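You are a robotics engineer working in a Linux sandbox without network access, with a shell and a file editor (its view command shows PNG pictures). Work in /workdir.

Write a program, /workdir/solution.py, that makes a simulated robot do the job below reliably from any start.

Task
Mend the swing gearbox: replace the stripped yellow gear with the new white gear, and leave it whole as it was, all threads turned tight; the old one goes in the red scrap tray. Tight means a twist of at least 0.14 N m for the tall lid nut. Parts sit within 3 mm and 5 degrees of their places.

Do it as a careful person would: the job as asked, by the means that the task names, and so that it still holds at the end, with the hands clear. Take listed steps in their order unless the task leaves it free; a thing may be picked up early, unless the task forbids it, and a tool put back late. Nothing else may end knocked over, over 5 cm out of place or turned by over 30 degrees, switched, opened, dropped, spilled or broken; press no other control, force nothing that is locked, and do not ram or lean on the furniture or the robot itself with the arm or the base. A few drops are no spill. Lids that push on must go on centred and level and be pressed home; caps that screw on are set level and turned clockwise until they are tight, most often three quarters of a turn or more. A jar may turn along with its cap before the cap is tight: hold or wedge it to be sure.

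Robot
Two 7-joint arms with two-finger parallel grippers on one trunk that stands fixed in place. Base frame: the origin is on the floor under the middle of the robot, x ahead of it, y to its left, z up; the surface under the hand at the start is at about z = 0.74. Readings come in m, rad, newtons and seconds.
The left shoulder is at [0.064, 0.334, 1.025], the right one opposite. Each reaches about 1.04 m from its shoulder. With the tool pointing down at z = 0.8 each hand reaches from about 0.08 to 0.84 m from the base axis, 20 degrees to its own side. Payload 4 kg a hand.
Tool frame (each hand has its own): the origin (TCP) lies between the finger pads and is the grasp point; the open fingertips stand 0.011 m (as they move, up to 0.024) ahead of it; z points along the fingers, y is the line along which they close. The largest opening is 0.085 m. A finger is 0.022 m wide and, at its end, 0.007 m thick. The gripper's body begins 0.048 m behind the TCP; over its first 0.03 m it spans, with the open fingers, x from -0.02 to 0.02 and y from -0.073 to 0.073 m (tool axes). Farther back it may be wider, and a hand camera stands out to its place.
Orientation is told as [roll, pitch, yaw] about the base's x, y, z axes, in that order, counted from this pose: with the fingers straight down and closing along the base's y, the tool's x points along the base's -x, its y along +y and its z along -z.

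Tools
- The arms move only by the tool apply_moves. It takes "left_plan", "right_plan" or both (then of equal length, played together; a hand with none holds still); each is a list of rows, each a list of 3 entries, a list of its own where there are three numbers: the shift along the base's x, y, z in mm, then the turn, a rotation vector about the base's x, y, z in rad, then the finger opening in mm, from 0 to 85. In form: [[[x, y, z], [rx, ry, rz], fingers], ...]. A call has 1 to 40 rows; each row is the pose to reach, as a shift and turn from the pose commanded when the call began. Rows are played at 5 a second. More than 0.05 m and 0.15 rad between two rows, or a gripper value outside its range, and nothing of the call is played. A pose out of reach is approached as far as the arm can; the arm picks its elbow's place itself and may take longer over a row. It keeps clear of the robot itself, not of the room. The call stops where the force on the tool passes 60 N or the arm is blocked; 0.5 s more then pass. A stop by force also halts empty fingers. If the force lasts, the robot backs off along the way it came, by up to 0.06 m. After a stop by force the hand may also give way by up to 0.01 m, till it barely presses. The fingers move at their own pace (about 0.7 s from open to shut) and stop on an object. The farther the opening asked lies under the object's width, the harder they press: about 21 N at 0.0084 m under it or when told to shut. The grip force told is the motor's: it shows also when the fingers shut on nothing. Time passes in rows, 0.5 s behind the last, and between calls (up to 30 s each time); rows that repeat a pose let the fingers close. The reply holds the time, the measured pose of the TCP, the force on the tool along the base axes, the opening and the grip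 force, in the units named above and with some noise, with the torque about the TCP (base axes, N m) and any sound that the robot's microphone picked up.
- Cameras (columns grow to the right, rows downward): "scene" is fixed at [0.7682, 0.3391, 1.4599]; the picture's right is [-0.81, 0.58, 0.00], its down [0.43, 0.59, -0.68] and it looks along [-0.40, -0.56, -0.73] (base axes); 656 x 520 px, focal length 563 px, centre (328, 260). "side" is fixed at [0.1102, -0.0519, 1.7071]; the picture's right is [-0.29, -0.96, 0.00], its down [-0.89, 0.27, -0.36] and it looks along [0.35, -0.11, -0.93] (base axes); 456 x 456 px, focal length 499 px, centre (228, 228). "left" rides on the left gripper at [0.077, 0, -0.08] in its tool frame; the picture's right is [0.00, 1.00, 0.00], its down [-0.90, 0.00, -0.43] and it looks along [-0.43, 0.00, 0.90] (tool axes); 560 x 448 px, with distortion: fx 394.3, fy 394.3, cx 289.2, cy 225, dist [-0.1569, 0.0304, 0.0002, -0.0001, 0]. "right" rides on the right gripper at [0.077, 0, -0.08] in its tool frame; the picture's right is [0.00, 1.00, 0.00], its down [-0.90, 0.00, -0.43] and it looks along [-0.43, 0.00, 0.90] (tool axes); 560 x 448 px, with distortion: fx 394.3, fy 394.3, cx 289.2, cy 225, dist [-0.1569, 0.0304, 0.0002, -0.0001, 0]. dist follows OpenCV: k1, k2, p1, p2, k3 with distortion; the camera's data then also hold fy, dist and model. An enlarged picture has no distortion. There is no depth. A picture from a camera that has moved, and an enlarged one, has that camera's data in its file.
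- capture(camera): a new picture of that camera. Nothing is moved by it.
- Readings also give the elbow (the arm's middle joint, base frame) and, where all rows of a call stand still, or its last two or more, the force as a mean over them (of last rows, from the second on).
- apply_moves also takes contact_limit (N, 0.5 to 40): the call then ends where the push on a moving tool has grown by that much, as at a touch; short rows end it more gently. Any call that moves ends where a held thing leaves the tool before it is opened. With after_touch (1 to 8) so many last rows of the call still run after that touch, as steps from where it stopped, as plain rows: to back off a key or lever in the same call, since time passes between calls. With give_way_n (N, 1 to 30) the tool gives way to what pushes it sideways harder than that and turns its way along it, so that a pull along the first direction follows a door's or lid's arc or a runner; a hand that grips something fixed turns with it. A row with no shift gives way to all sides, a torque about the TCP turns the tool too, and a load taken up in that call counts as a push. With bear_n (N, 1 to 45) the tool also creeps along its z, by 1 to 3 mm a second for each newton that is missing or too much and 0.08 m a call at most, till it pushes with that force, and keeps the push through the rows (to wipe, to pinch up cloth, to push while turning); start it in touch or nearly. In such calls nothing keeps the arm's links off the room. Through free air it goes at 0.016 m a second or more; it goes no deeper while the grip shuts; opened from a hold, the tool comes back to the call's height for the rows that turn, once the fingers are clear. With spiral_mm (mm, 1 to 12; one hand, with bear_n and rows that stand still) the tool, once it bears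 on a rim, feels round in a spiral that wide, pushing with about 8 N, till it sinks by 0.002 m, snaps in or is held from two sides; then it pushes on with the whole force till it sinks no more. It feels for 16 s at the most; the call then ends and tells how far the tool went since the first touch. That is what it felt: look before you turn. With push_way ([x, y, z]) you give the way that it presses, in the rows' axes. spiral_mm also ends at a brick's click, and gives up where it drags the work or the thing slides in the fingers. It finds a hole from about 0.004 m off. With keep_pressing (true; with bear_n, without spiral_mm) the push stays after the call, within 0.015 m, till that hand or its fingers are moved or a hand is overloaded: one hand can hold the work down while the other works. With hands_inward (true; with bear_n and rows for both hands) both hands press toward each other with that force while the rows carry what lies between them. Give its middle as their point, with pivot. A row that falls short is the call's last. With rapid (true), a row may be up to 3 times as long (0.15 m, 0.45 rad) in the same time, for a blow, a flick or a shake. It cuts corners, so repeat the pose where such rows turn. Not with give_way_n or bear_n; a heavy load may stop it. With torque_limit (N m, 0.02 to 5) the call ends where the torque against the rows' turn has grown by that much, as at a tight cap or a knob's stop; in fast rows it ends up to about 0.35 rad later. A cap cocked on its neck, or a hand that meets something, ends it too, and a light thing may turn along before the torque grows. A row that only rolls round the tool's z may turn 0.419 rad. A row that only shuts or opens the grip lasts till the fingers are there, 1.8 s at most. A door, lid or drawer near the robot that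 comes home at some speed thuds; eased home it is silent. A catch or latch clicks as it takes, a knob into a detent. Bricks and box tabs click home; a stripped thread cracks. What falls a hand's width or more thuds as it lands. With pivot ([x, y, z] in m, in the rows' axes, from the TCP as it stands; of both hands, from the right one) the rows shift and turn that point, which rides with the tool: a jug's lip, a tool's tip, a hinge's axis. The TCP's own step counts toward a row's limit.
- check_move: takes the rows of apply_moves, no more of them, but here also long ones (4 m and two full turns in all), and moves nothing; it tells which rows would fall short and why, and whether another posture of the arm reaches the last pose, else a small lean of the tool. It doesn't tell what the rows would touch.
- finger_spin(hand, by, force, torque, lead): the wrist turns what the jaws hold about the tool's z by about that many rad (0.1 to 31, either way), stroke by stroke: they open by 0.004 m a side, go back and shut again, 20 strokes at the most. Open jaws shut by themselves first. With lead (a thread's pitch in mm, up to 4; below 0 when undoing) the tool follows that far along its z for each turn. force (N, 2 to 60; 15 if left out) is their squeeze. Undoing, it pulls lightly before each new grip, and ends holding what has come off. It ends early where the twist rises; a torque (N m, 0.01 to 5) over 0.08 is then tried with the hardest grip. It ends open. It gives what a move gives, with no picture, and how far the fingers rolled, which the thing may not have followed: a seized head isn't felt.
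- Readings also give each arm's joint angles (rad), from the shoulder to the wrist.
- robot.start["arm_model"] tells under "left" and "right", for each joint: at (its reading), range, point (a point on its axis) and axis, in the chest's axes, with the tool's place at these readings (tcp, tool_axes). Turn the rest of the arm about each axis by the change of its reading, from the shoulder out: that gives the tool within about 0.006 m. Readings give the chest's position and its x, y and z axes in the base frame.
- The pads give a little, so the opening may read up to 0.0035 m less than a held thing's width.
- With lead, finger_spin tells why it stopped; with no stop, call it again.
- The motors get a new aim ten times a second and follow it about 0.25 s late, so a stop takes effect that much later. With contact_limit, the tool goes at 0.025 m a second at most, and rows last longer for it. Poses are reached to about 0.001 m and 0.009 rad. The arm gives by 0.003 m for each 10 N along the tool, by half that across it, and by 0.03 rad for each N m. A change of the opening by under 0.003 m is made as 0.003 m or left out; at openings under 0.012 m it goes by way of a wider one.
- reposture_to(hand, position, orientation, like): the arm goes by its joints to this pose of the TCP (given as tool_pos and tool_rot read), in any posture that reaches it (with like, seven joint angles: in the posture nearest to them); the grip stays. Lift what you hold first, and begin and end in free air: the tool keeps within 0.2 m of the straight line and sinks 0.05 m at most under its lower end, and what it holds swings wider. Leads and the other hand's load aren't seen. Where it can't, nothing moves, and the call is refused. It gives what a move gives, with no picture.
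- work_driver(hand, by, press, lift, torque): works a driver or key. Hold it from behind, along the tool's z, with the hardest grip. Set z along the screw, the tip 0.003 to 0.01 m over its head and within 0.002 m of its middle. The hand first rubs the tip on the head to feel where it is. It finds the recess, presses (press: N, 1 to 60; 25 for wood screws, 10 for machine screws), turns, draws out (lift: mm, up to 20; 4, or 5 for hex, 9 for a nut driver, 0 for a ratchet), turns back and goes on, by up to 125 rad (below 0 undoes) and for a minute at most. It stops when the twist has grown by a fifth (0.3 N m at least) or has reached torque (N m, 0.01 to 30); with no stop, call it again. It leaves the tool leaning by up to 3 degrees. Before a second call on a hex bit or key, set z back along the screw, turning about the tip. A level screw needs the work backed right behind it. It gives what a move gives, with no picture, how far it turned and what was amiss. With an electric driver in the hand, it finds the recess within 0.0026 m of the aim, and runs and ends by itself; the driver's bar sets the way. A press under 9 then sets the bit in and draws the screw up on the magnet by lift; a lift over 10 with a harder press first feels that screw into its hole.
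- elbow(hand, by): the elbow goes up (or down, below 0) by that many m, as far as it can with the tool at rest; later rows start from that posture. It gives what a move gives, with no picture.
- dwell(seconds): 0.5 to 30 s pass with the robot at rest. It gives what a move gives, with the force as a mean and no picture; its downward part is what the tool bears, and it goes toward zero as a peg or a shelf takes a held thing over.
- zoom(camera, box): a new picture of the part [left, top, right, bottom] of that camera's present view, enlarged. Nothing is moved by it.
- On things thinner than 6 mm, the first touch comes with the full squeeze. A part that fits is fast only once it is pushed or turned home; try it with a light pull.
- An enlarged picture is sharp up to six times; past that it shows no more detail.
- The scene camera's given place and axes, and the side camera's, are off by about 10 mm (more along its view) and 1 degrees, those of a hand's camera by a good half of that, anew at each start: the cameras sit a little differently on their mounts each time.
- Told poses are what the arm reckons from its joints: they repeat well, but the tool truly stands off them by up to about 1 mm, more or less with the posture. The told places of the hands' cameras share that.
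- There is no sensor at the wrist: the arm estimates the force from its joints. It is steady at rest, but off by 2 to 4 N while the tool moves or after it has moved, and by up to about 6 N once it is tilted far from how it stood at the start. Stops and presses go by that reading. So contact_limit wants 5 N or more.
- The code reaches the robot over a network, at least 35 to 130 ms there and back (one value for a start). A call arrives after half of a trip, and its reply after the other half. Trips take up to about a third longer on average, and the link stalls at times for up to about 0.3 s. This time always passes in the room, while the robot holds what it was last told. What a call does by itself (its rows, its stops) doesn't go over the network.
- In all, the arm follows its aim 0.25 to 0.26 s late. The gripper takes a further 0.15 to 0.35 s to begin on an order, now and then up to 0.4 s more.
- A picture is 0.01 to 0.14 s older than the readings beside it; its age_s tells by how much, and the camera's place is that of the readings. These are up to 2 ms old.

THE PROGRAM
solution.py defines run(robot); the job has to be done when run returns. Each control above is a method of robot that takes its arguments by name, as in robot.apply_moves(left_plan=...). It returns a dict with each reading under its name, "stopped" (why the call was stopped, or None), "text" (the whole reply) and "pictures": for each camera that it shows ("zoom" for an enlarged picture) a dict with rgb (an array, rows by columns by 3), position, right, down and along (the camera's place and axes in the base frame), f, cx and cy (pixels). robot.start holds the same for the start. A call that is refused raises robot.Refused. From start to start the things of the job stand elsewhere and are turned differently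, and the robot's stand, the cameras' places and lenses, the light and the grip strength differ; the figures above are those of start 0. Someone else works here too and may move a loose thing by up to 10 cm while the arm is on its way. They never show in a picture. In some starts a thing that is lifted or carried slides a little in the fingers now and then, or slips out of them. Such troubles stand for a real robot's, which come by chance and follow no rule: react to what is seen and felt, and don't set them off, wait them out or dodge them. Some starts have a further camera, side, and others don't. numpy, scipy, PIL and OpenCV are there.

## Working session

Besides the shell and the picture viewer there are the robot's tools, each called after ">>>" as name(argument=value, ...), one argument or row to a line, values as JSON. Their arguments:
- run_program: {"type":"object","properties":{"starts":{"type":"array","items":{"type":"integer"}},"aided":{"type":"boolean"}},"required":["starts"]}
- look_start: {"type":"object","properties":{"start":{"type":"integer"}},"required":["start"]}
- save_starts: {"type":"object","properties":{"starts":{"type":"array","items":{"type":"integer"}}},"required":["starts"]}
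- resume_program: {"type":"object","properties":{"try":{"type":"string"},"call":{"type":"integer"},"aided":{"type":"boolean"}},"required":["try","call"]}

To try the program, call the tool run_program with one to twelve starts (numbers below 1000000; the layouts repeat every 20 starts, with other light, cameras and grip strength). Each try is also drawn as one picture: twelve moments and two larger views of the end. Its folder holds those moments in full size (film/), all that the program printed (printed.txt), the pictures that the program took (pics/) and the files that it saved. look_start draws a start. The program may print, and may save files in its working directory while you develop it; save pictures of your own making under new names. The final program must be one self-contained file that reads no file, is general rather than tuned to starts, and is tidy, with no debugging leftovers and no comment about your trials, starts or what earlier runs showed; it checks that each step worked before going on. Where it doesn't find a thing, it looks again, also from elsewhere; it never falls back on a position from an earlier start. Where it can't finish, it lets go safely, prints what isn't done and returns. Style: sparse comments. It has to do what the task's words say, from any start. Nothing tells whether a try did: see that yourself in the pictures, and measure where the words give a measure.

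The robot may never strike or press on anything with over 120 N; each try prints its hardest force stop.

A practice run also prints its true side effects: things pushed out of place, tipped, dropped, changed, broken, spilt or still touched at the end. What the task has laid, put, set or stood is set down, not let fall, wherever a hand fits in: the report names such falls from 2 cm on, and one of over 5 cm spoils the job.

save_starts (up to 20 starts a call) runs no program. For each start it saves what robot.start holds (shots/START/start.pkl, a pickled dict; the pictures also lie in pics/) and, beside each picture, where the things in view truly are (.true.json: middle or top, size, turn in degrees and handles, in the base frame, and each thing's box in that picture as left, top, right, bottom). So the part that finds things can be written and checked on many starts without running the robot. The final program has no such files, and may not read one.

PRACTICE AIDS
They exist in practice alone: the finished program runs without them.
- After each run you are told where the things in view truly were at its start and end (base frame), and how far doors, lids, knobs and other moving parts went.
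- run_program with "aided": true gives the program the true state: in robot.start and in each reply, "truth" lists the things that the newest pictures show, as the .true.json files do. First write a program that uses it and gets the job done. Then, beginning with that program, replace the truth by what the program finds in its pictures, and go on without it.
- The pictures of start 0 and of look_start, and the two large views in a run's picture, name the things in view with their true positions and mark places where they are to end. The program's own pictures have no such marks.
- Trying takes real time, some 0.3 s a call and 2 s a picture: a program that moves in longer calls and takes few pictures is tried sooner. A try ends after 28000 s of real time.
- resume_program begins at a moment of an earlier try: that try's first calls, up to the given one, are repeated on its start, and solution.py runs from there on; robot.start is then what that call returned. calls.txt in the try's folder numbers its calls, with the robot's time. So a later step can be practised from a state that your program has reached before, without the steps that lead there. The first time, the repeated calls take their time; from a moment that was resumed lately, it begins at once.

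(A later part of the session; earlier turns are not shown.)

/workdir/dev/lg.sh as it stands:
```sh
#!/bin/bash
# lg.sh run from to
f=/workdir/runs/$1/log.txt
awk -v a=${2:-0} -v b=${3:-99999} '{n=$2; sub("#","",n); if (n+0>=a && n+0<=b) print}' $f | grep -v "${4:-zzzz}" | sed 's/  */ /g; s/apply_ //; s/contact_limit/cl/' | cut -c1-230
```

```bash
cd /workdir && dev/lg.sh 025_start1 200 330 "fit \|look " | cut -c1-220 | grep -v "TRUE tall lid nut (0.483\|TRUE tall lid nut (0.519"
```

```text
 489.4 #200 TRUE stripped yellow gear (0.461, -0.375, 0.754) -85.0 0
 489.4 #200 6 {'cl': 6} [ 461. -374.9 778.2] [-0.002, 0.002, 3.018] F [-2.6 -0.3 3.1] Tz -0.14 w14.8 g26 ey-0.35 q7 0.11
 489.4 #200 -> lower old gear True [ 460.95 -374.58 744.09] r[-0.001, 0.001, 0.017]
 490.7 #201 2 [ 460.8 -374.9 776.2] [-0.002, 0.002, 3.018] F [-0.8 -0.7 -0.7] Tz -0.03 w19.8 g0 ey-0.35 q7 0.11
 492.3 #202 5 [ 460.9 -374.7 802.3] [-0.002, 0.003, 3.018] F [-1.1 -1.4 -3.3] Tz -0.22 w19.8 g0 ey-0.34 q7 0.10
 492.3 #204 -> track tray True [ 461.17 -373.75 740.24] r[0.0, -0.0, 0.583]
 492.3 #204 -> sight old gear True local [-0.48 -0.63 3.88] r[-0.0, 0.0, -0.546]
 492.3 #204 -> put old gear True [ 461.12 -374.54 744.12] r[-0.0, 0.0, 0.037]
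 492.3 #204 take new gear
 496.5 #205 13 [ 265. -150.4 897.7] [-0.004, 0.0, 1.578] F [-0.4 -1.2 -1.5] Tz -0.03 w31.5 g0 ey-0.20 q7 -1.78
 501.3 #206 21 {'cl': 10} [ 264.8 -150.9 797.6] [0.0, -0.003, 1.578] F [-0.4 -0.6 2.1] Tz -0.07 w31.5 g0 ey-0.12 q7 -1.32
 501.3 #208 -> track table True [ 0. 0. 740.2] r[0.0, 0.0, 0.0]
 501.3 #208 -> sight new gear True local [ 265. -150.02 -0.11] r[-0.002, 0.0, -3.132]
 502.9 #209 2 [ 264.9 -150.7 797.7] [0.0, -0.003, 1.578] F [-0.4 -0.7 2.1] Tz -0.06 w19.8 g0 ey-0.12 q7 -1.32
 504.9 #210 7 {'cl': 7} [ 264.6 -150.8 772.4] [0.0, -0.002, 1.576] F [ 0.5 -1.6 0.2] Tz 0.0 w19.8 g0 ey-0.11 q7 -1.18
 506.3 #211 TRUE new white gear (0.264, -0.151, 0.75) -168.0 0
 506.3 #211 2 [ 264.6 -150.7 772.7] [0.0, -0.004, 1.578] F [ 0.4 -1.3 0.5] Tz -0.03 w14.8 g30 ey-0.11 q7 -1.18
 507.8 #212 TRUE new white gear (0.265, -0.15, 0.764) -168.0 0
 507.8 #212 4 {'cl': 14} [ 265.2 -150.2 787.3] [0.0, -0.003, 1.576] F [-0.1 -1.2 -2.2] Tz -0.17 w14.8 g30 ey-0.12 q7 -1.26
 507.8 #212 -> take new gear None [ 265.6 -149.55 754.68] r[-0.001, 0.0, -3.134]
 507.8 #212 put new gear
 511.7 #213 TRUE new white gear (0.392, -0.15, 0.886) -74.0 0
 511.7 #213 16 [ 391.8 -150.7 908.5] [-0.002, 0.0, -3.054] F [-1.8 -2.5 -0.2] Tz -0.08 w14.8 g30 ey-0.20 q7 -0.07
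 513.2 #214 TRUE new white gear (0.391, -0.151, 0.874) -74.0 0
 513.2 #214 4 {'cl': 10} [ 391.1 -150.9 897. ] [-0.002, 0.0, -3.053] F [-1.8 -0.9 0.2] Tz -0.07 w14.8 g31 ey-0.19 q7 -0.05
 513.2 #216 sight_held new gear was [ 0.55 -0.4 -32.62] r[0.002, 0.0, 1.573]
 513.2 #216 -> sight_held new gear 0.57226604 local [ 0.45 -0.37 -32.83] r[0.001, 0.001, 1.557]
 513.2 #216 -> track gearbox True [ 390.53 -150.14 740.01] r[0.002, -0.001, -0.003]
 513.2 #216 lower new gear
 515.0 #217 TRUE new white gear (0.391, -0.15, 0.869) -88.0 0
 515.0 #217 3 [ 391.1 -150.6 891.5] [-0.003, -0.002, 2.971] F [-0.3 0. -0.1] Tz 0.01 w14.8 g30 ey-0.18 q7 -0.27
 523.1 #218 TRUE new white gear (0.391, -0.15, 0.802) -88.0 0
 523.1 #218 36 {'cl': 6} [ 390.8 -150.6 824.8] [-0.003, -0.002, 2.971] F [-0.8 -0.4 2.5] Tz -0.02 w14.8 g30 ey-0.15 q7 -0.13 stopped in row 36 (right hand): TOUCH lies on the row's line, as far along as the tool got
 523.1 #218 -> lower new gear True [ 390.37 -150.05 791.97] r[-0.001, 0.004, -1.755]
 524.6 #219 TRUE black crank gear (0.39, -0.178, 0.8) -89.0 0
 524.6 #219 2 [ 390.8 -150.1 825. ] [-0.003, -0.002, 2.971] F [-0.5 1.6 1.5] Tz -0.04 w19.8 g0 ey-0.15 q7 -0.13
 527.0 #220 TRUE black crank gear (0.39, -0.177, 0.8) -88.0 0
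 527.0 #220 9 [ 391.5 -151.4 889.4] [-0.003, -0.002, 2.971] F [-1. -2.3 -0.4] Tz -0.14 w19.8 g0 ey-0.18 q7 -0.26
 527.0 #222 -> track gearbox True [ 390.55 -149.99 739.97] r[0.002, -0.001, -0.004]
 527.0 #222 -> sight new gear True local [-0.05 -0.09 52.14] r[-0.001, 0.0, -1.725]
 527.0 #222 -> put new gear True [ 390.45 -150.17 792.1 ] r[-0.0, 0.002, -1.729]
 527.0 #222 take spring
 530.4 #223 11 [373.6 103.1 897.9] [0.0, 0.005, 1.515] F [ 0.8 -2.4 -1.6] Tz -0.18 w36.9 g0 ey-0.01 q7 -2.01
 535.0 #224 20 {'cl': 10} [373.4 102.2 803.6] [0.002, 0.002, 1.516] F [-0.2 -0.7 1.8] Tz 0.09 w36.5 g0 ey0.01 q7 -1.93
 535.0 #226 -> track board True [444.68 106.67 740.21] r[0.0, -0.0, -0.446]
 535.0 #226 -> sight spring True local [-62.4 -34.32 11.75] r[-0.0, -0.0, -0.787]
 537.0 #227 2 [373.4 102.4 804. ] [0.002, 0.002, 1.516] F [-0.1 -0.6 1.6] Tz 0.08 w24.3 g0 ey0.01 q7 -1.93
 539.0 #228 7 {'cl': 7} [373.8 102.8 776.8] [0.002, 0.002, 1.516] F [-0.3 -0.6 1.4] Tz 0.04 w24.3 g0 ey0.03 q7 -1.90
 540.7 #229 TRUE clutch spring (0.374, 0.102, 0.758) -160.0 0
 540.7 #229 2 [373.8 102.8 777. ] [0.002, 0.002, 1.516] F [-0.4 -0.6 1.5] Tz 0.04 w12.9 g28 ey0.03 q7 -1.90
 542.5 #230 TRUE clutch spring (0.374, 0.103, 0.78) -160.0 0
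 542.5 #230 6 {'cl': 14} [374.1 103.1 799.4] [0.002, 0.002, 1.516] F [-0.1 -0.5 -2.4] Tz -0.26 w12.9 g28 ey0.02 q7 -1.93
 542.5 #230 -> take spring None [373.88 102.9 774.35] r[0.0, -0.0, -1.233]
 542.5 #230 put spring
 545.6 #231 TRUE clutch spring (0.39, -0.15, 0.882) -90.0 0
 545.6 #231 12 [ 390.2 -150.3 900.7] [-0.002, 0.002, 2.744] F [ 1.3 -0.9 -0.6] Tz -0.12 w12.9 g28 ey-0.18 q7 -0.48
 547.0 #232 TRUE clutch spring (0.39, -0.15, 0.871) -90.0 0
 547.0 #232 4 {'cl': 10} [ 390.3 -149.9 889.6] [0.002, 0.003, 2.742] F [ 1.4 -2.5 0.7] Tz 0.06 w12.9 g28 ey-0.17 q7 -0.45
 547.0 #234 TRUE clutch spring (0.391, -0.15, 0.871) -90.0 0
 547.0 #234 sight_held spring was [ -0.16 0.16 -25.05] r[0.003, 0.001, -2.749]
 547.0 #234 -> sight_held spring 0.4787453 local [ -0.06 0.07 -25.01] r[0.003, -0.0, -2.749]
 547.0 #234 -> track gearbox True [ 390.52 -150.19 739.94] r[0.002, -0.001, -0.002]
 547.0 #234 lower spring
 548.8 #235 TRUE clutch spring (0.39, -0.15, 0.865) -90.0 0
 548.8 #235 3 [ 390.3 -150.2 883.6] [0.002, 0.002, 2.751] F [ 0.3 -2. 1.3] Tz 0.15 w12.9 g27 ey-0.17 q7 -0.43
 554.6 #236 TRUE clutch spring (0.39, -0.15, 0.818) -90.0 0
 554.6 #236 26 {'cl': 6} [ 390.2 -149.9 837. ] [0.002, 0.002, 2.751] F [-1.2 -0.6 5.7] Tz 0.11 w12.9 g28 ey-0.14 q7 -0.35
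 554.6 #236 -> lower spring True [ 390.26 -150.05 811.99] r[0.0, -0.001, 0.002]
 556.0 #237 2 [ 390.4 -149.8 835.9] [0.002, 0.002, 2.751] F [-0.8 -0.2 1.8] Tz 0.12 w25.1 g0 ey-0.15 q7 -0.35
 558.3 #238 8 [ 390.5 -150.5 889.1] [0.002, 0.002, 2.751] F [-1.1 -0.9 -2.2] Tz -0.28 w25.1 g0 ey-0.17 q7 -0.45
 558.3 #240 -> track gearbox True [ 390.74 -149.93 739.9 ] r[0.002, -0.001, -0.002]
 558.3 #240 -> sight spring True local [ 0.35 0.12 71.89] r[-0.0, 0.0, 0.006]
 558.3 #240 -> put spring True [ 391.03 -149.93 811.79] r[0.002, -0.001, 0.004]
 558.3 #240 take lid
 561.9 #241 12 [441.5 100.8 897.9] [0.002, 0.0, 1.128] F [-1.4 -1.2 0.2] Tz -0.18 w70.3 g0 ey0.00 q7 -2.32
 565.7 #242 16 {'cl': 10} [441.3 100.3 827.3] [0.003, -0.004, 1.131] F [-0.3 -1.3 0.1] Tz 0.0 w70.3 g0 ey0.02 q7 -2.25
 565.7 #244 -> track board True [444.88 106.94 740.07] r[0.0, -0.0, -0.443]
 565.7 #244 -> sight lid True local [-0.33 0.37 11.99] r[0.001, -0.0, 0.002]
 567.7 #245 2 [441.9 101.4 826.6] [-0.003, 0.0, 1.131] F [-0.1 -1.1 0.2] Tz 0.0 w58.5 g0 ey0.02 q7 -2.26
 570.6 #246 11 {'cl': 7} [441.9 101.4 786.3] [-0.003, 0.0, 1.131] F [-2. -0.8 0. ] Tz 0.01 w58.5 g0 ey0.03 q7 -2.24
 572.0 #247 TRUE gearbox lid (0.441, 0.101, 0.77) -115.0 0
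 572.0 #247 2 [441.9 101.5 786.2] [-0.003, 0.0, 1.131] F [-2. -0.9 0.2] Tz -0.03 w46.0 g32 ey0.03 q7 -2.24
 573.4 #248 TRUE gearbox lid (0.441, 0.101, 0.784) -115.0 0
 573.4 #248 4 {'cl': 14} [441.8 101.5 799.7] [-0.003, 0.0, 1.131] F [ 0.1 -0.9 -4.1] Tz -0.18 w46.0 g33 ey0.03 q7 -2.25
 573.4 #248 -> take lid None [444.64 107.41 765.56] r[0.001, -0.001, -0.441]
 573.4 #248 put lid
 576.1 #249 TRUE gearbox lid (0.39, -0.157, 0.894) -90.0 0
 576.1 #249 10 [ 390.3 -156.8 909.7] [-0.003, -0.003, 1.574] F [-0.8 0.5 -0.4] Tz -0.22 w46.0 g33 ey-0.13 q7 -1.43
 577.5 #250 TRUE gearbox lid (0.391, -0.157, 0.883) -90.0 0
 577.5 #250 4 {'cl': 10} [ 390.9 -156.9 898.9] [-0.002, 0.0, 1.572] F [-1.9 -2.4 -0.6] Tz 0.04 w46.0 g32 ey-0.12 q7 -1.41
 577.5 #252 TRUE gearbox lid (0.391, -0.157, 0.884) -90.0 0
 577.5 #252 sight_held lid was [ 6.56 0.05 -34.14] r[0.001, 0.002, -1.572]
 577.5 #252 -> sight_held lid 0.6917376 local [ 6.69 0.04 -33.92] r[0.003, 0.003, -1.576]
 577.5 #252 -> track gearbox True [ 390.38 -149.79 739.84] r[0.002, -0.001, -0.002]
 577.5 #252 lower lid
 579.3 #253 TRUE gearbox lid (0.39, -0.157, 0.877) -90.0 0
 579.3 #253 3 [ 390.6 -156.2 892.2] [-0.004, 0.0, 1.572] F [-1.9 -0.9 -1.1] Tz 0.07 w46.0 g32 ey-0.12 q7 -1.40
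 586.6 #254 TRUE gearbox lid (0.391, -0.157, 0.816) -90.0 0
 586.6 #254 33 {'cl': 6} [ 391.1 -156.3 831.9] [-0.004, 0.0, 1.572] F [-0.5 -1.7 2.1] Tz 0.08 w46.0 g32 ey-0.10 q7 -1.28
 586.6 #254 -> lower lid True [ 391.19 -149.61 797.98] r[0.003, -0.001, -0.004]
 588.1 #255 2 [ 391.1 -156.2 829.9] [-0.004, 0.0, 1.572] F [-1. -1.2 -1.2] Tz 0.07 w58.5 g0 ey-0.10 q7 -1.27
 590.3 #256 8 [ 390.2 -156.7 888.6] [-0.004, 0.0, 1.572] F [-0.7 -1.9 -2.6] Tz -0.19 w58.5 g0 ey-0.12 q7 -1.40
 590.3 #258 -> track gearbox True [ 390.72 -149.79 739.8 ] r[0.002, -0.001, -0.003]
 590.3 #258 -> sight lid True local [ 0.42 0.39 58.13] r[-0.001, -0.0, 0.002]
 590.3 #258 -> put lid True [ 391.09 -149.51 797.93] r[0.001, -0.001, -0.002]
 590.3 #258 take lid nut
 593.6 #259 9 [519.6 118.2 897.5] [-0.002, 0.003, 1.517] F [-3.1 0.2 -0.2] Tz -0.14 w43.3 g0 ey-0.01 q7 -2.03
 597.2 #260 15 {'cl': 10} [518.5 118.8 829.9] [-0.002, 0.002, 1.517] F [-1.6 -1.6 1.7] Tz 0.04 w43.3 g0 ey0.01 q7 -1.98
 597.2 #262 -> track board True [445.02 106.71 740.05] r[0.0, -0.0, -0.445]
 597.2 #262 -> sight lid nut True local [61.57 42.39 11.85] r[0.004, 0.001, 2.355]
 599.3 #263 2 [519.6 119.2 829.9] [-0.003, 0.0, 1.517] F [-1.6 -1.3 1.3] Tz 0.0 w31.2 g0 ey0.01 q7 -1.98
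 601.1 #264 6 {'cl': 7} [518.8 119.1 805.5] [-0.002, 0.002, 1.517] F [-2. -0.4 -0.3] Tz 0.01 w31.2 g0 ey0.01 q7 -1.97
 602.8 #265 2 [518.9 119.1 805.9] [-0.003, 0.0, 1.517] F [-1.8 -0.5 0. ] Tz 0.02 w20.1 g30 ey0.01 q7 -1.97
 604.6 #266 6 {'cl': 14} [519.4 118.7 828.1] [-0.002, 0.0, 1.517] F [-0.8 -2.3 -2.5] Tz -0.25 w20.1 g31 ey0.01 q7 -1.99
 604.6 #266 -> take lid nut None [519.27 118.1 774.1 ] r[0.004, 0.0, 1.91]
 604.6 #266 put lid nut
 608.3 #267 TRUE tall lid nut (0.391, -0.108, 0.897) 30.0 0
 608.3 #267 15 [ 390.9 -108. 930.3] [-0.009, -0.003, -3.14] F [ 0.4 -0.2 -1. ] Tz -0.21 w20.1 g31 ey-0.18 q7 -0.24
 611.2 #268 TRUE tall lid nut (0.391, -0.107, 0.847) 30.0 0
 611.2 #268 11 {'cl': 10} [ 390.7 -107.7 881.3] [-0.007, -0.005, 3.14] F [-0.3 -3.1 0.4] Tz 0.03 w20.1 g30 ey-0.16 q7 -0.17
 611.2 #269 TRUE tall lid nut (0.391, -0.107, 0.848) 30.0 0
 611.2 #270 sight_held lid nut was [ -0.61 0.2 -54. ] r[0.006, -0.001, 0.393]
 611.2 #270 -> sight_held lid nut 0.9329606 local [ -0.09 0.29 -54.31] r[0.009, 0.001, 0.393]
 611.2 #270 -> track gearbox True [ 390.34 -150.07 739.81] r[0.002, -0.001, -0.003]
 611.2 #270 lower lid nut
 613.0 #271 TRUE tall lid nut (0.391, -0.108, 0.842) 30.0 0
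 613.0 #271 3 [ 390.7 -108.4 876. ] [-0.009, -0.005, 3.141] F [-1.2 -2.6 0.8] Tz 0.01 w20.1 g31 ey-0.15 q7 -0.15
 615.9 #272 TRUE tall lid nut (0.39, -0.108, 0.825) 30.0 0
 615.9 #272 10 {'cl': 6} [ 390. -108.5 858.7] [-0.009, -0.005, 3.141] F [-1.5 -1.4 0.7] Tz 0.07 w20.1 g30 ey-0.15 q7 -0.13 stopped in row 10 (right hand): TOUCH lies on the row's line, as far along as the tool got
 615.9 #272 -> lower lid nut True [ 389.81 -108.3 804.39] r[-0.002, -0.0, -2.749]
 615.9 #272 screw lid nut
 619.7 #273 TRUE tall lid nut (0.39, -0.108, 0.825) -98.0 0
 619.7 #273 16 [ 390.9 -107.7 858.6] [-0.004, -0.002, 0.895] F [ 1.2 0.5 -4.6] Tz -0.04 w20.1 g30 ey-0.04 q7 -1.98
 621.6 #274 2 [ 390.9 -107.7 858.7] [-0.004, -0.002, 0.893] F [-0.8 -1.4 -0.3] Tz -0.06 w30.8 g0 ey-0.04 q7 -1.99
 629.0 #275 34 [ 390.5 -108.5 859.5] [-0.002, -0.002, -0.382] F [-1.1 -2.1 -1.2] Tz -0.07 w30.8 g0 ey-0.24 q7 2.11
 630.4 #276 2 [ 390.6 -108.5 859.4] [-0.002, -0.002, -0.382] F [-1.3 -2.1 -1.4] Tz -0.04 w19.4 g14 ey-0.24 q7 2.11
 639.5 #277 TRUE tall lid nut (0.39, -0.108, 0.824) -25.0 0
 639.5 #277 34 {'torque_limit': 0.12} [ 390.6 -108.4 858.9] [0.0, -0.002, 0.895] F [-0.1 -2.5 0. ] Tz -0.15 w19.4 g14 ey-0.04 q7 -1.98
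 640.9 #278 2 [ 390.6 -108.4 858.9] [0.0, -0.002, 0.895] F [ 0.1 -2.2 -0.1] Tz -0.14 w30.8 g0 ey-0.04 q7 -1.98
 648.3 #279 34 [ 390.3 -108.3 858.5] [-0.002, -0.002, -0.382] F [ 0.7 -2.2 -0.9] Tz -0.15 w30.8 g0 ey-0.24 q7 2.11
 649.7 #280 2 [ 390.2 -108.3 858.6] [-0.002, -0.002, -0.384] F [ 0.7 -2.3 -0.9] Tz -0.15 w20.1 g14 ey-0.24 q7 2.11
 651.8 #281 TRUE tall lid nut (0.39, -0.108, 0.824) -64.0 0
 651.8 #281 34 {'torque_limit': 0.12} [ 390.5 -108.1 858.5] [-0.002, 0.0, -1.075] F [-0.7 -0.9 1. ] Tz -0.08 w20.1 g14 ey-0.22 q7 1.52 stopped in row 6 (right hand): the torque grew by the amount asked; the commanded pos
 653.3 #282 2 [ 390.4 -108.1 858.5] [-0.002, 0.0, -1.075] F [-0.7 -0.9 1. ] Tz -0.08 w30.8 g0 ey-0.22 q7 1.52
 656.3 #283 12 [ 390. -108.1 856. ] [0.0, 0.0, -2.785] F [-0.1 -1.5 -0.8] Tz -0.12 w30.8 g0 ey-0.17 q7 0.12
 664.3 #284 TRUE tall lid nut (0.39, -0.108, 0.824) -179.0 0
 664.3 #284 finger 0 {'by': 2.0, 'force': 20, 'torque': 0.2, 'lead': 0.8} [ 390.5 -107.9 855.7] [0.002, -0.002, 1.499] F [-1.1 -0.2 -2.1] Tz -0.04 w29.6 g0 ey-0.12 q7 -1.67 fingers rolled: 2.007 strokes: 2
 665.3 #285 2 [ 390.5 -107.9 855.6] [0.002, -0.002, 1.499] F [-1. -0.3 -2.3] Tz -0.03 w29.6 g0 ey-0.12 q7 -1.67
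 668.8 #286 14 [ 391.1 -108.3 856.4] [0.002, 0.004, -2.784] F [-0.5 -0.5 -1.4] Tz -0.03 w29.6 g0 ey-0.20 q7 -0.07
 676.8 #287 TRUE tall lid nut (0.39, -0.108, 0.824) 67.0 0
 676.8 #287 finger 0 {'by': 2.0, 'force': 20, 'torque': 0.17, 'lead': 0.8} [ 390.5 -109. 856. ] [-0.002, -0.002, 1.501] F [-0.8 -1. 0.5] Tz -0.1 w29.3 g0 ey-0.15 q7 -1.78 fingers rolled: 2.007 strokes: 2
 678.3 #288 2 [ 390.5 -109. 856. ] [-0.002, -0.002, 1.501] F [-0.8 -1. 0.5] Tz -0.1 w32.3 g0 ey-0.15 q7 -1.78
 681.7 #289 14 [ 390.4 -107.7 855.7] [0.002, 0.004, -2.78] F [-1.6 -2.6 -1. ] Tz -0.1 w32.3 g0 ey-0.22 q7 -0.17
 689.8 #290 TRUE tall lid nut (0.39, -0.108, 0.823) -48.0 0
 689.8 #290 finger 0 {'by': 2.0, 'force': 20, 'torque': 0.15, 'lead': 0.8} [ 390.7 -107.7 855.7] [0.002, 0.004, 1.497] F [-1.1 -0.7 -1.2] Tz -0.07 w29.3 g0 ey-0.16 q7 -1.87 fingers rolled: 2.007 strokes: 2
 689.8 #290 -> screw lid nut False [ 390.4 -108.18 801.89] r[0.002, -0.001, -0.003]
 691.3 #291 2 [ 390.7 -107.8 855.7] [0.002, 0.004, 1.497] F [-1.2 -0.7 -1.2] Tz -0.08 w31.9 g0 ey-0.16 q7 -1.87
 692.9 #292 5 [ 390.6 -108.1 880.2] [0.0, 0.004, 1.497] F [-1.4 -1.1 -3.3] Tz -0.22 w31.9 g0 ey-0.17 q7 -1.90
 692.9 #294 -> track gearbox True [ 390.49 -150.45 739.83] r[0.002, -0.001, -0.003]
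 692.9 #294 -> sight lid nut True local [-0.02 42.27 62.03] r[0.0, 0.001, -0.0]
 692.9 #294 -> put lid nut False [ 390.53 -108.28 801.93] r[0.002, 0.0, -0.003]
 692.9 #294 take lid nut
 696.8 #295 13 [ 390.7 -108.6 898. ] [0.001, -0.003, -3.142] F [-2. -0.6 -0.3] Tz -0.11 w43.3 g0 ey-0.23 q7 -0.50
 698.4 #296 5 {'cl': 10} [ 390.8 -108.6 879.8] [0.001, -0.003, -3.142] F [-1.5 0. 1.3] Tz 0.07 w43.3 g0 ey-0.22 q7 -0.50
 698.4 #298 -> track gearbox True [ 390.4 -150. 739.81] r[0.002, -0.001, -0.002]
 698.4 #298 -> sight lid nut True local [-0.58 42.1 62.26] r[-0.001, 0.001, 0.0]
 703.4 #299 17 [ 389.6 -108.5 879.5] [0.0, 0.002, 0.901] F [-1.1 -1.5 0.2] Tz -0.08 w31.2 g0 ey-0.15 q7 -2.38
 705.4 #300 7 {'cl': 7} [ 389.7 -108.9 855.9] [0.0, 0.002, 0.902] F [-1.1 -1.6 1.3] Tz 0.11 w31.2 g0 ey-0.14 q7 -2.34
 706.8 #301 2 [ 390.1 -108.9 856.2] [-0.002, 0.002, 0.902] F [-1. -1.8 0.7] Tz 0.15 w19.8 g29 ey-0.14 q7 -2.34
 706.8 #301 unscrew lid nut
 714.4 #302 TRUE tall lid nut (0.39, -0.108, 0.824) -124.0 0
 714.4 #302 34 [ 390. -108.4 856.7] [0.0, -0.004, -0.377] F [ 0.6 -2.5 0. ] Tz -0.05 w19.8 g29 ey-0.31 q7 1.72
 715.8 #303 2 [ 390. -108.4 856.7] [0.0, -0.004, -0.377] F [-0.4 -3.1 0. ] Tz -0.04 w31.2 g0 ey-0.31 q7 1.72
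 723.2 #304 34 [ 390. -108.5 856.6] [-0.005, -0.005, 0.902] F [-0.1 -0.9 -1.5] Tz -0.11 w31.2 g0 ey-0.14 q7 -2.34
 724.6 #305 TRUE tall lid nut (0.39, -0.108, 0.824) -123.0 0
 724.6 #305 2 [ 390.4 -108.8 856.6] [-0.005, -0.005, 0.904] F [ 0.7 -1.5 -1.1] Tz -0.15 w20.1 g30 ey-0.14 q7 -2.34
 732.3 #306 TRUE tall lid nut (0.39, -0.108, 0.825) 163.0 0
 732.3 #306 34 [ 390.4 -108.4 857.2] [-0.004, -0.004, -0.381] F [ 1.2 -1.1 -0.4] Tz -0.04 w20.1 g30 ey-0.30 q7 1.72
 733.7 #307 2 [ 390.1 -108.7 857.1] [-0.004, -0.004, -0.382] F [ 0.5 -1.2 0.3] Tz -0.1 w31.5 g0 ey-0.30 q7 1.72
 741.1 #308 34 [ 390.7 -108.5 856.9] [-0.005, -0.002, 0.902] F [ 0.1 -0.6 1.3] Tz -0.1 w31.5 g0 ey-0.14 q7 -2.34
 743.2 #309 2 [ 390.4 -108.7 856.7] [-0.005, -0.002, 0.904] F [-0.4 -1. 1.1] Tz -0.02 w19.8 g29 ey-0.14 q7 -2.34
 750.7 #310 TRUE tall lid nut (0.39, -0.108, 0.825) 88.0 0
 750.7 #310 34 [ 389.5 -108.4 856.9] [0.002, -0.003, -0.379] F [-1.2 -0.7 -1.9] Tz -0.08 w19.8 g29 ey-0.31 q7 1.73
 751.9 #311 2 [ 389.5 -108.4 856.9] [0.0, -0.004, -0.38] F [-1.3 -0.8 -1.8] Tz -0.07 w31.2 g0 ey-0.31 q7 1.72
 759.3 #312 34 [ 389.5 -108.2 857.6] [-0.004, -0.004, 0.903] F [-0.3 -2.1 1.4] Tz 0.0 w31.2 g0 ey-0.14 q7 -2.34
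 760.7 #313 TRUE tall lid nut (0.39, -0.108, 0.825) 89.0 1
 760.7 #313 2 [ 389.6 -108.1 857.7] [-0.004, -0.004, 0.904] F [-0.1 -1.9 1.8] Tz -0.02 w19.8 g30 ey-0.14 q7 -2.34
 768.1 #314 TRUE tall lid nut (0.39, -0.108, 0.826) 16.0 1
 768.1 #314 34 [ 390.6 -108.4 858.2] [-0.002, -0.002, -0.377] F [-1.2 0. 1. ] Tz -0.07 w19.8 g29 ey-0.31 q7 1.74
 769.6 #315 TRUE tall lid nut (0.39, -0.109, 0.825) 17.0 0
 769.6 #315 2 [ 389.7 -109.2 858.2] [-0.002, -0.002, -0.379] F [-1.3 -2.1 -0.2] Tz -0.04 w31.5 g0 ey-0.31 q7 1.74
 777.0 #316 34 [ 389.9 -109.1 858. ] [-0.002, 0.0, 0.902] F [-1.6 0. 0.2] Tz -0.03 w31.5 g0 ey-0.14 q7 -2.34
 779.1 #317 TRUE tall lid nut (0.39, -0.108, 0.825) 17.0 0
 779.1 #317 2 [ 389.8 -109.1 858.1] [-0.002, 0.0, 0.902] F [-1.6 0.2 0.3] Tz -0.03 w20.1 g29 ey-0.14 q7 -2.34
 786.5 #318 TRUE tall lid nut (0.39, -0.109, 0.826) -57.0 0
 786.5 #318 34 [ 390. -108.9 858.7] [0.0, -0.006, -0.379] F [-0.1 -2.9 1.3] Tz 0.03 w20.1 g29 ey-0.31 q7 1.74
 788.0 #319 TRUE tall lid nut (0.39, -0.109, 0.825) -57.0 0
 788.0 #319 2 [ 390. -108.9 858.6] [0.0, -0.005, -0.381] F [ 0.1 -3.5 1.3] Tz 0.03 w31.5 g0 ey-0.31 q7 1.73
 795.4 #320 34 [ 390. -108.9 858.7] [-0.002, -0.003, 0.904] F [-1.5 0.6 -0.3] Tz 0.03 w31.5 g0 ey-0.14 q7 -2.34
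 797.0 #321 TRUE tall lid nut (0.39, -0.108, 0.825) -57.0 0
 797.0 #321 2 [ 390. -109. 858.6] [-0.002, -0.003, 0.904] F [-1.4 0.5 -0.4] Tz 0.03 w19.8 g29 ey-0.14 q7 -2.34
 804.5 #322 TRUE tall lid nut (0.39, -0.109, 0.826) -131.0 0
 804.5 #322 34 [ 390. -108.7 859.2] [-0.003, -0.006, -0.384] F [-0.2 0.4 -0.1] Tz -0.05 w19.8 g29 ey-0.30 q7 1.73
 806.3 #323 TRUE tall lid nut (0.39, -0.109, 0.831) -131.0 0
 806.3 #323 6 {'cl': 6} [ 389.8 -108.4 864.4] [-0.003, -0.006, -0.384] F [-0.6 -0.7 -2.2] Tz -0.23 w19.8 g29 ey-0.30 q7 1.74
 806.3 #323 -> unscrew lid nut None [ 389.86 -108.01 810.97] r[0.001, 0.0, -0.002]
 808.3 #324 TRUE tall lid nut (0.39, -0.108, 0.856) -131.0 0
 808.3 #324 7 {'cl': 14} [ 389.8 -108.2 890. ] [-0.003, -0.006, -0.384] F [ 0.8 -0.9 -3.1] Tz -0.25 w19.8 g30 ey-0.31 q7 1.78
 808.3 #324 -> take lid nut None [ 389.86 -107.81 836.57] r[0.001, 0.0, -0.002]
 808.3 #324 put lid nut
 813.0 #325 TRUE tall lid nut (0.389, -0.108, 0.895) 72.0 0
 813.0 #325 20 [ 390. -108.1 928.9] [-0.009, -0.007, -3.129] F [-1.4 -1. 0.3] Tz -0.11 w19.8 g29 ey-0.26 q7 -0.59
 815.9 #326 TRUE tall lid nut (0.389, -0.108, 0.847) 72.0 0
 815.9 #326 11 {'cl': 10} [ 389.8 -108.6 880.4] [-0.009, -0.007, -3.129] F [-1.9 -2.1 -0.4] Tz 0.05 w19.8 g30 ey-0.25 q7 -0.59
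 815.9 #328 sight_held lid nut was [ -0.42 0.54 -53.43] r[0.006, 0.005, 0.382]
 815.9 #328 -> sight_held lid nut 0.7358215 local [ 0.55 0.09 -53.46] r[-0.003, 0.001, 0.382]
 815.9 #328 -> track gearbox True [ 390.14 -150.41 739.83] r[0.002, -0.001, -0.003]
 815.9 #328 lower lid nut
 817.7 #329 TRUE tall lid nut (0.39, -0.108, 0.841) 72.0 0
 817.7 #329 3 [ 390.8 -108.5 874.2] [-0.002, -0.002, -3.129] F [-2.1 -1.6 0.2] Tz 0.06 w19.8 g30 ey-0.24 q7 -0.60
 820.5 #330 TRUE new white gear (0.39, -0.15, 0.802) -88.0 0
 820.5 #330 TRUE tall lid nut (0.39, -0.108, 0.825) 72.0 0
 820.5 #330 10 {'cl': 6} [ 390.5 -108.5 858.6] [-0.003, -0.002, -3.129] F [-1.5 -0.4 0.3] Tz 0.07 w19.8 g29 ey-0.24 q7 -0.60 stopped in row 10 (right hand): TOUCH lies on the row's line, as far along as the tool got
 820.5 #330 -> lower lid nut True [ 389.84 -108.44 805.14] r[-0.006, -0.0, -2.747]
 820.5 #330 screw lid nut
```

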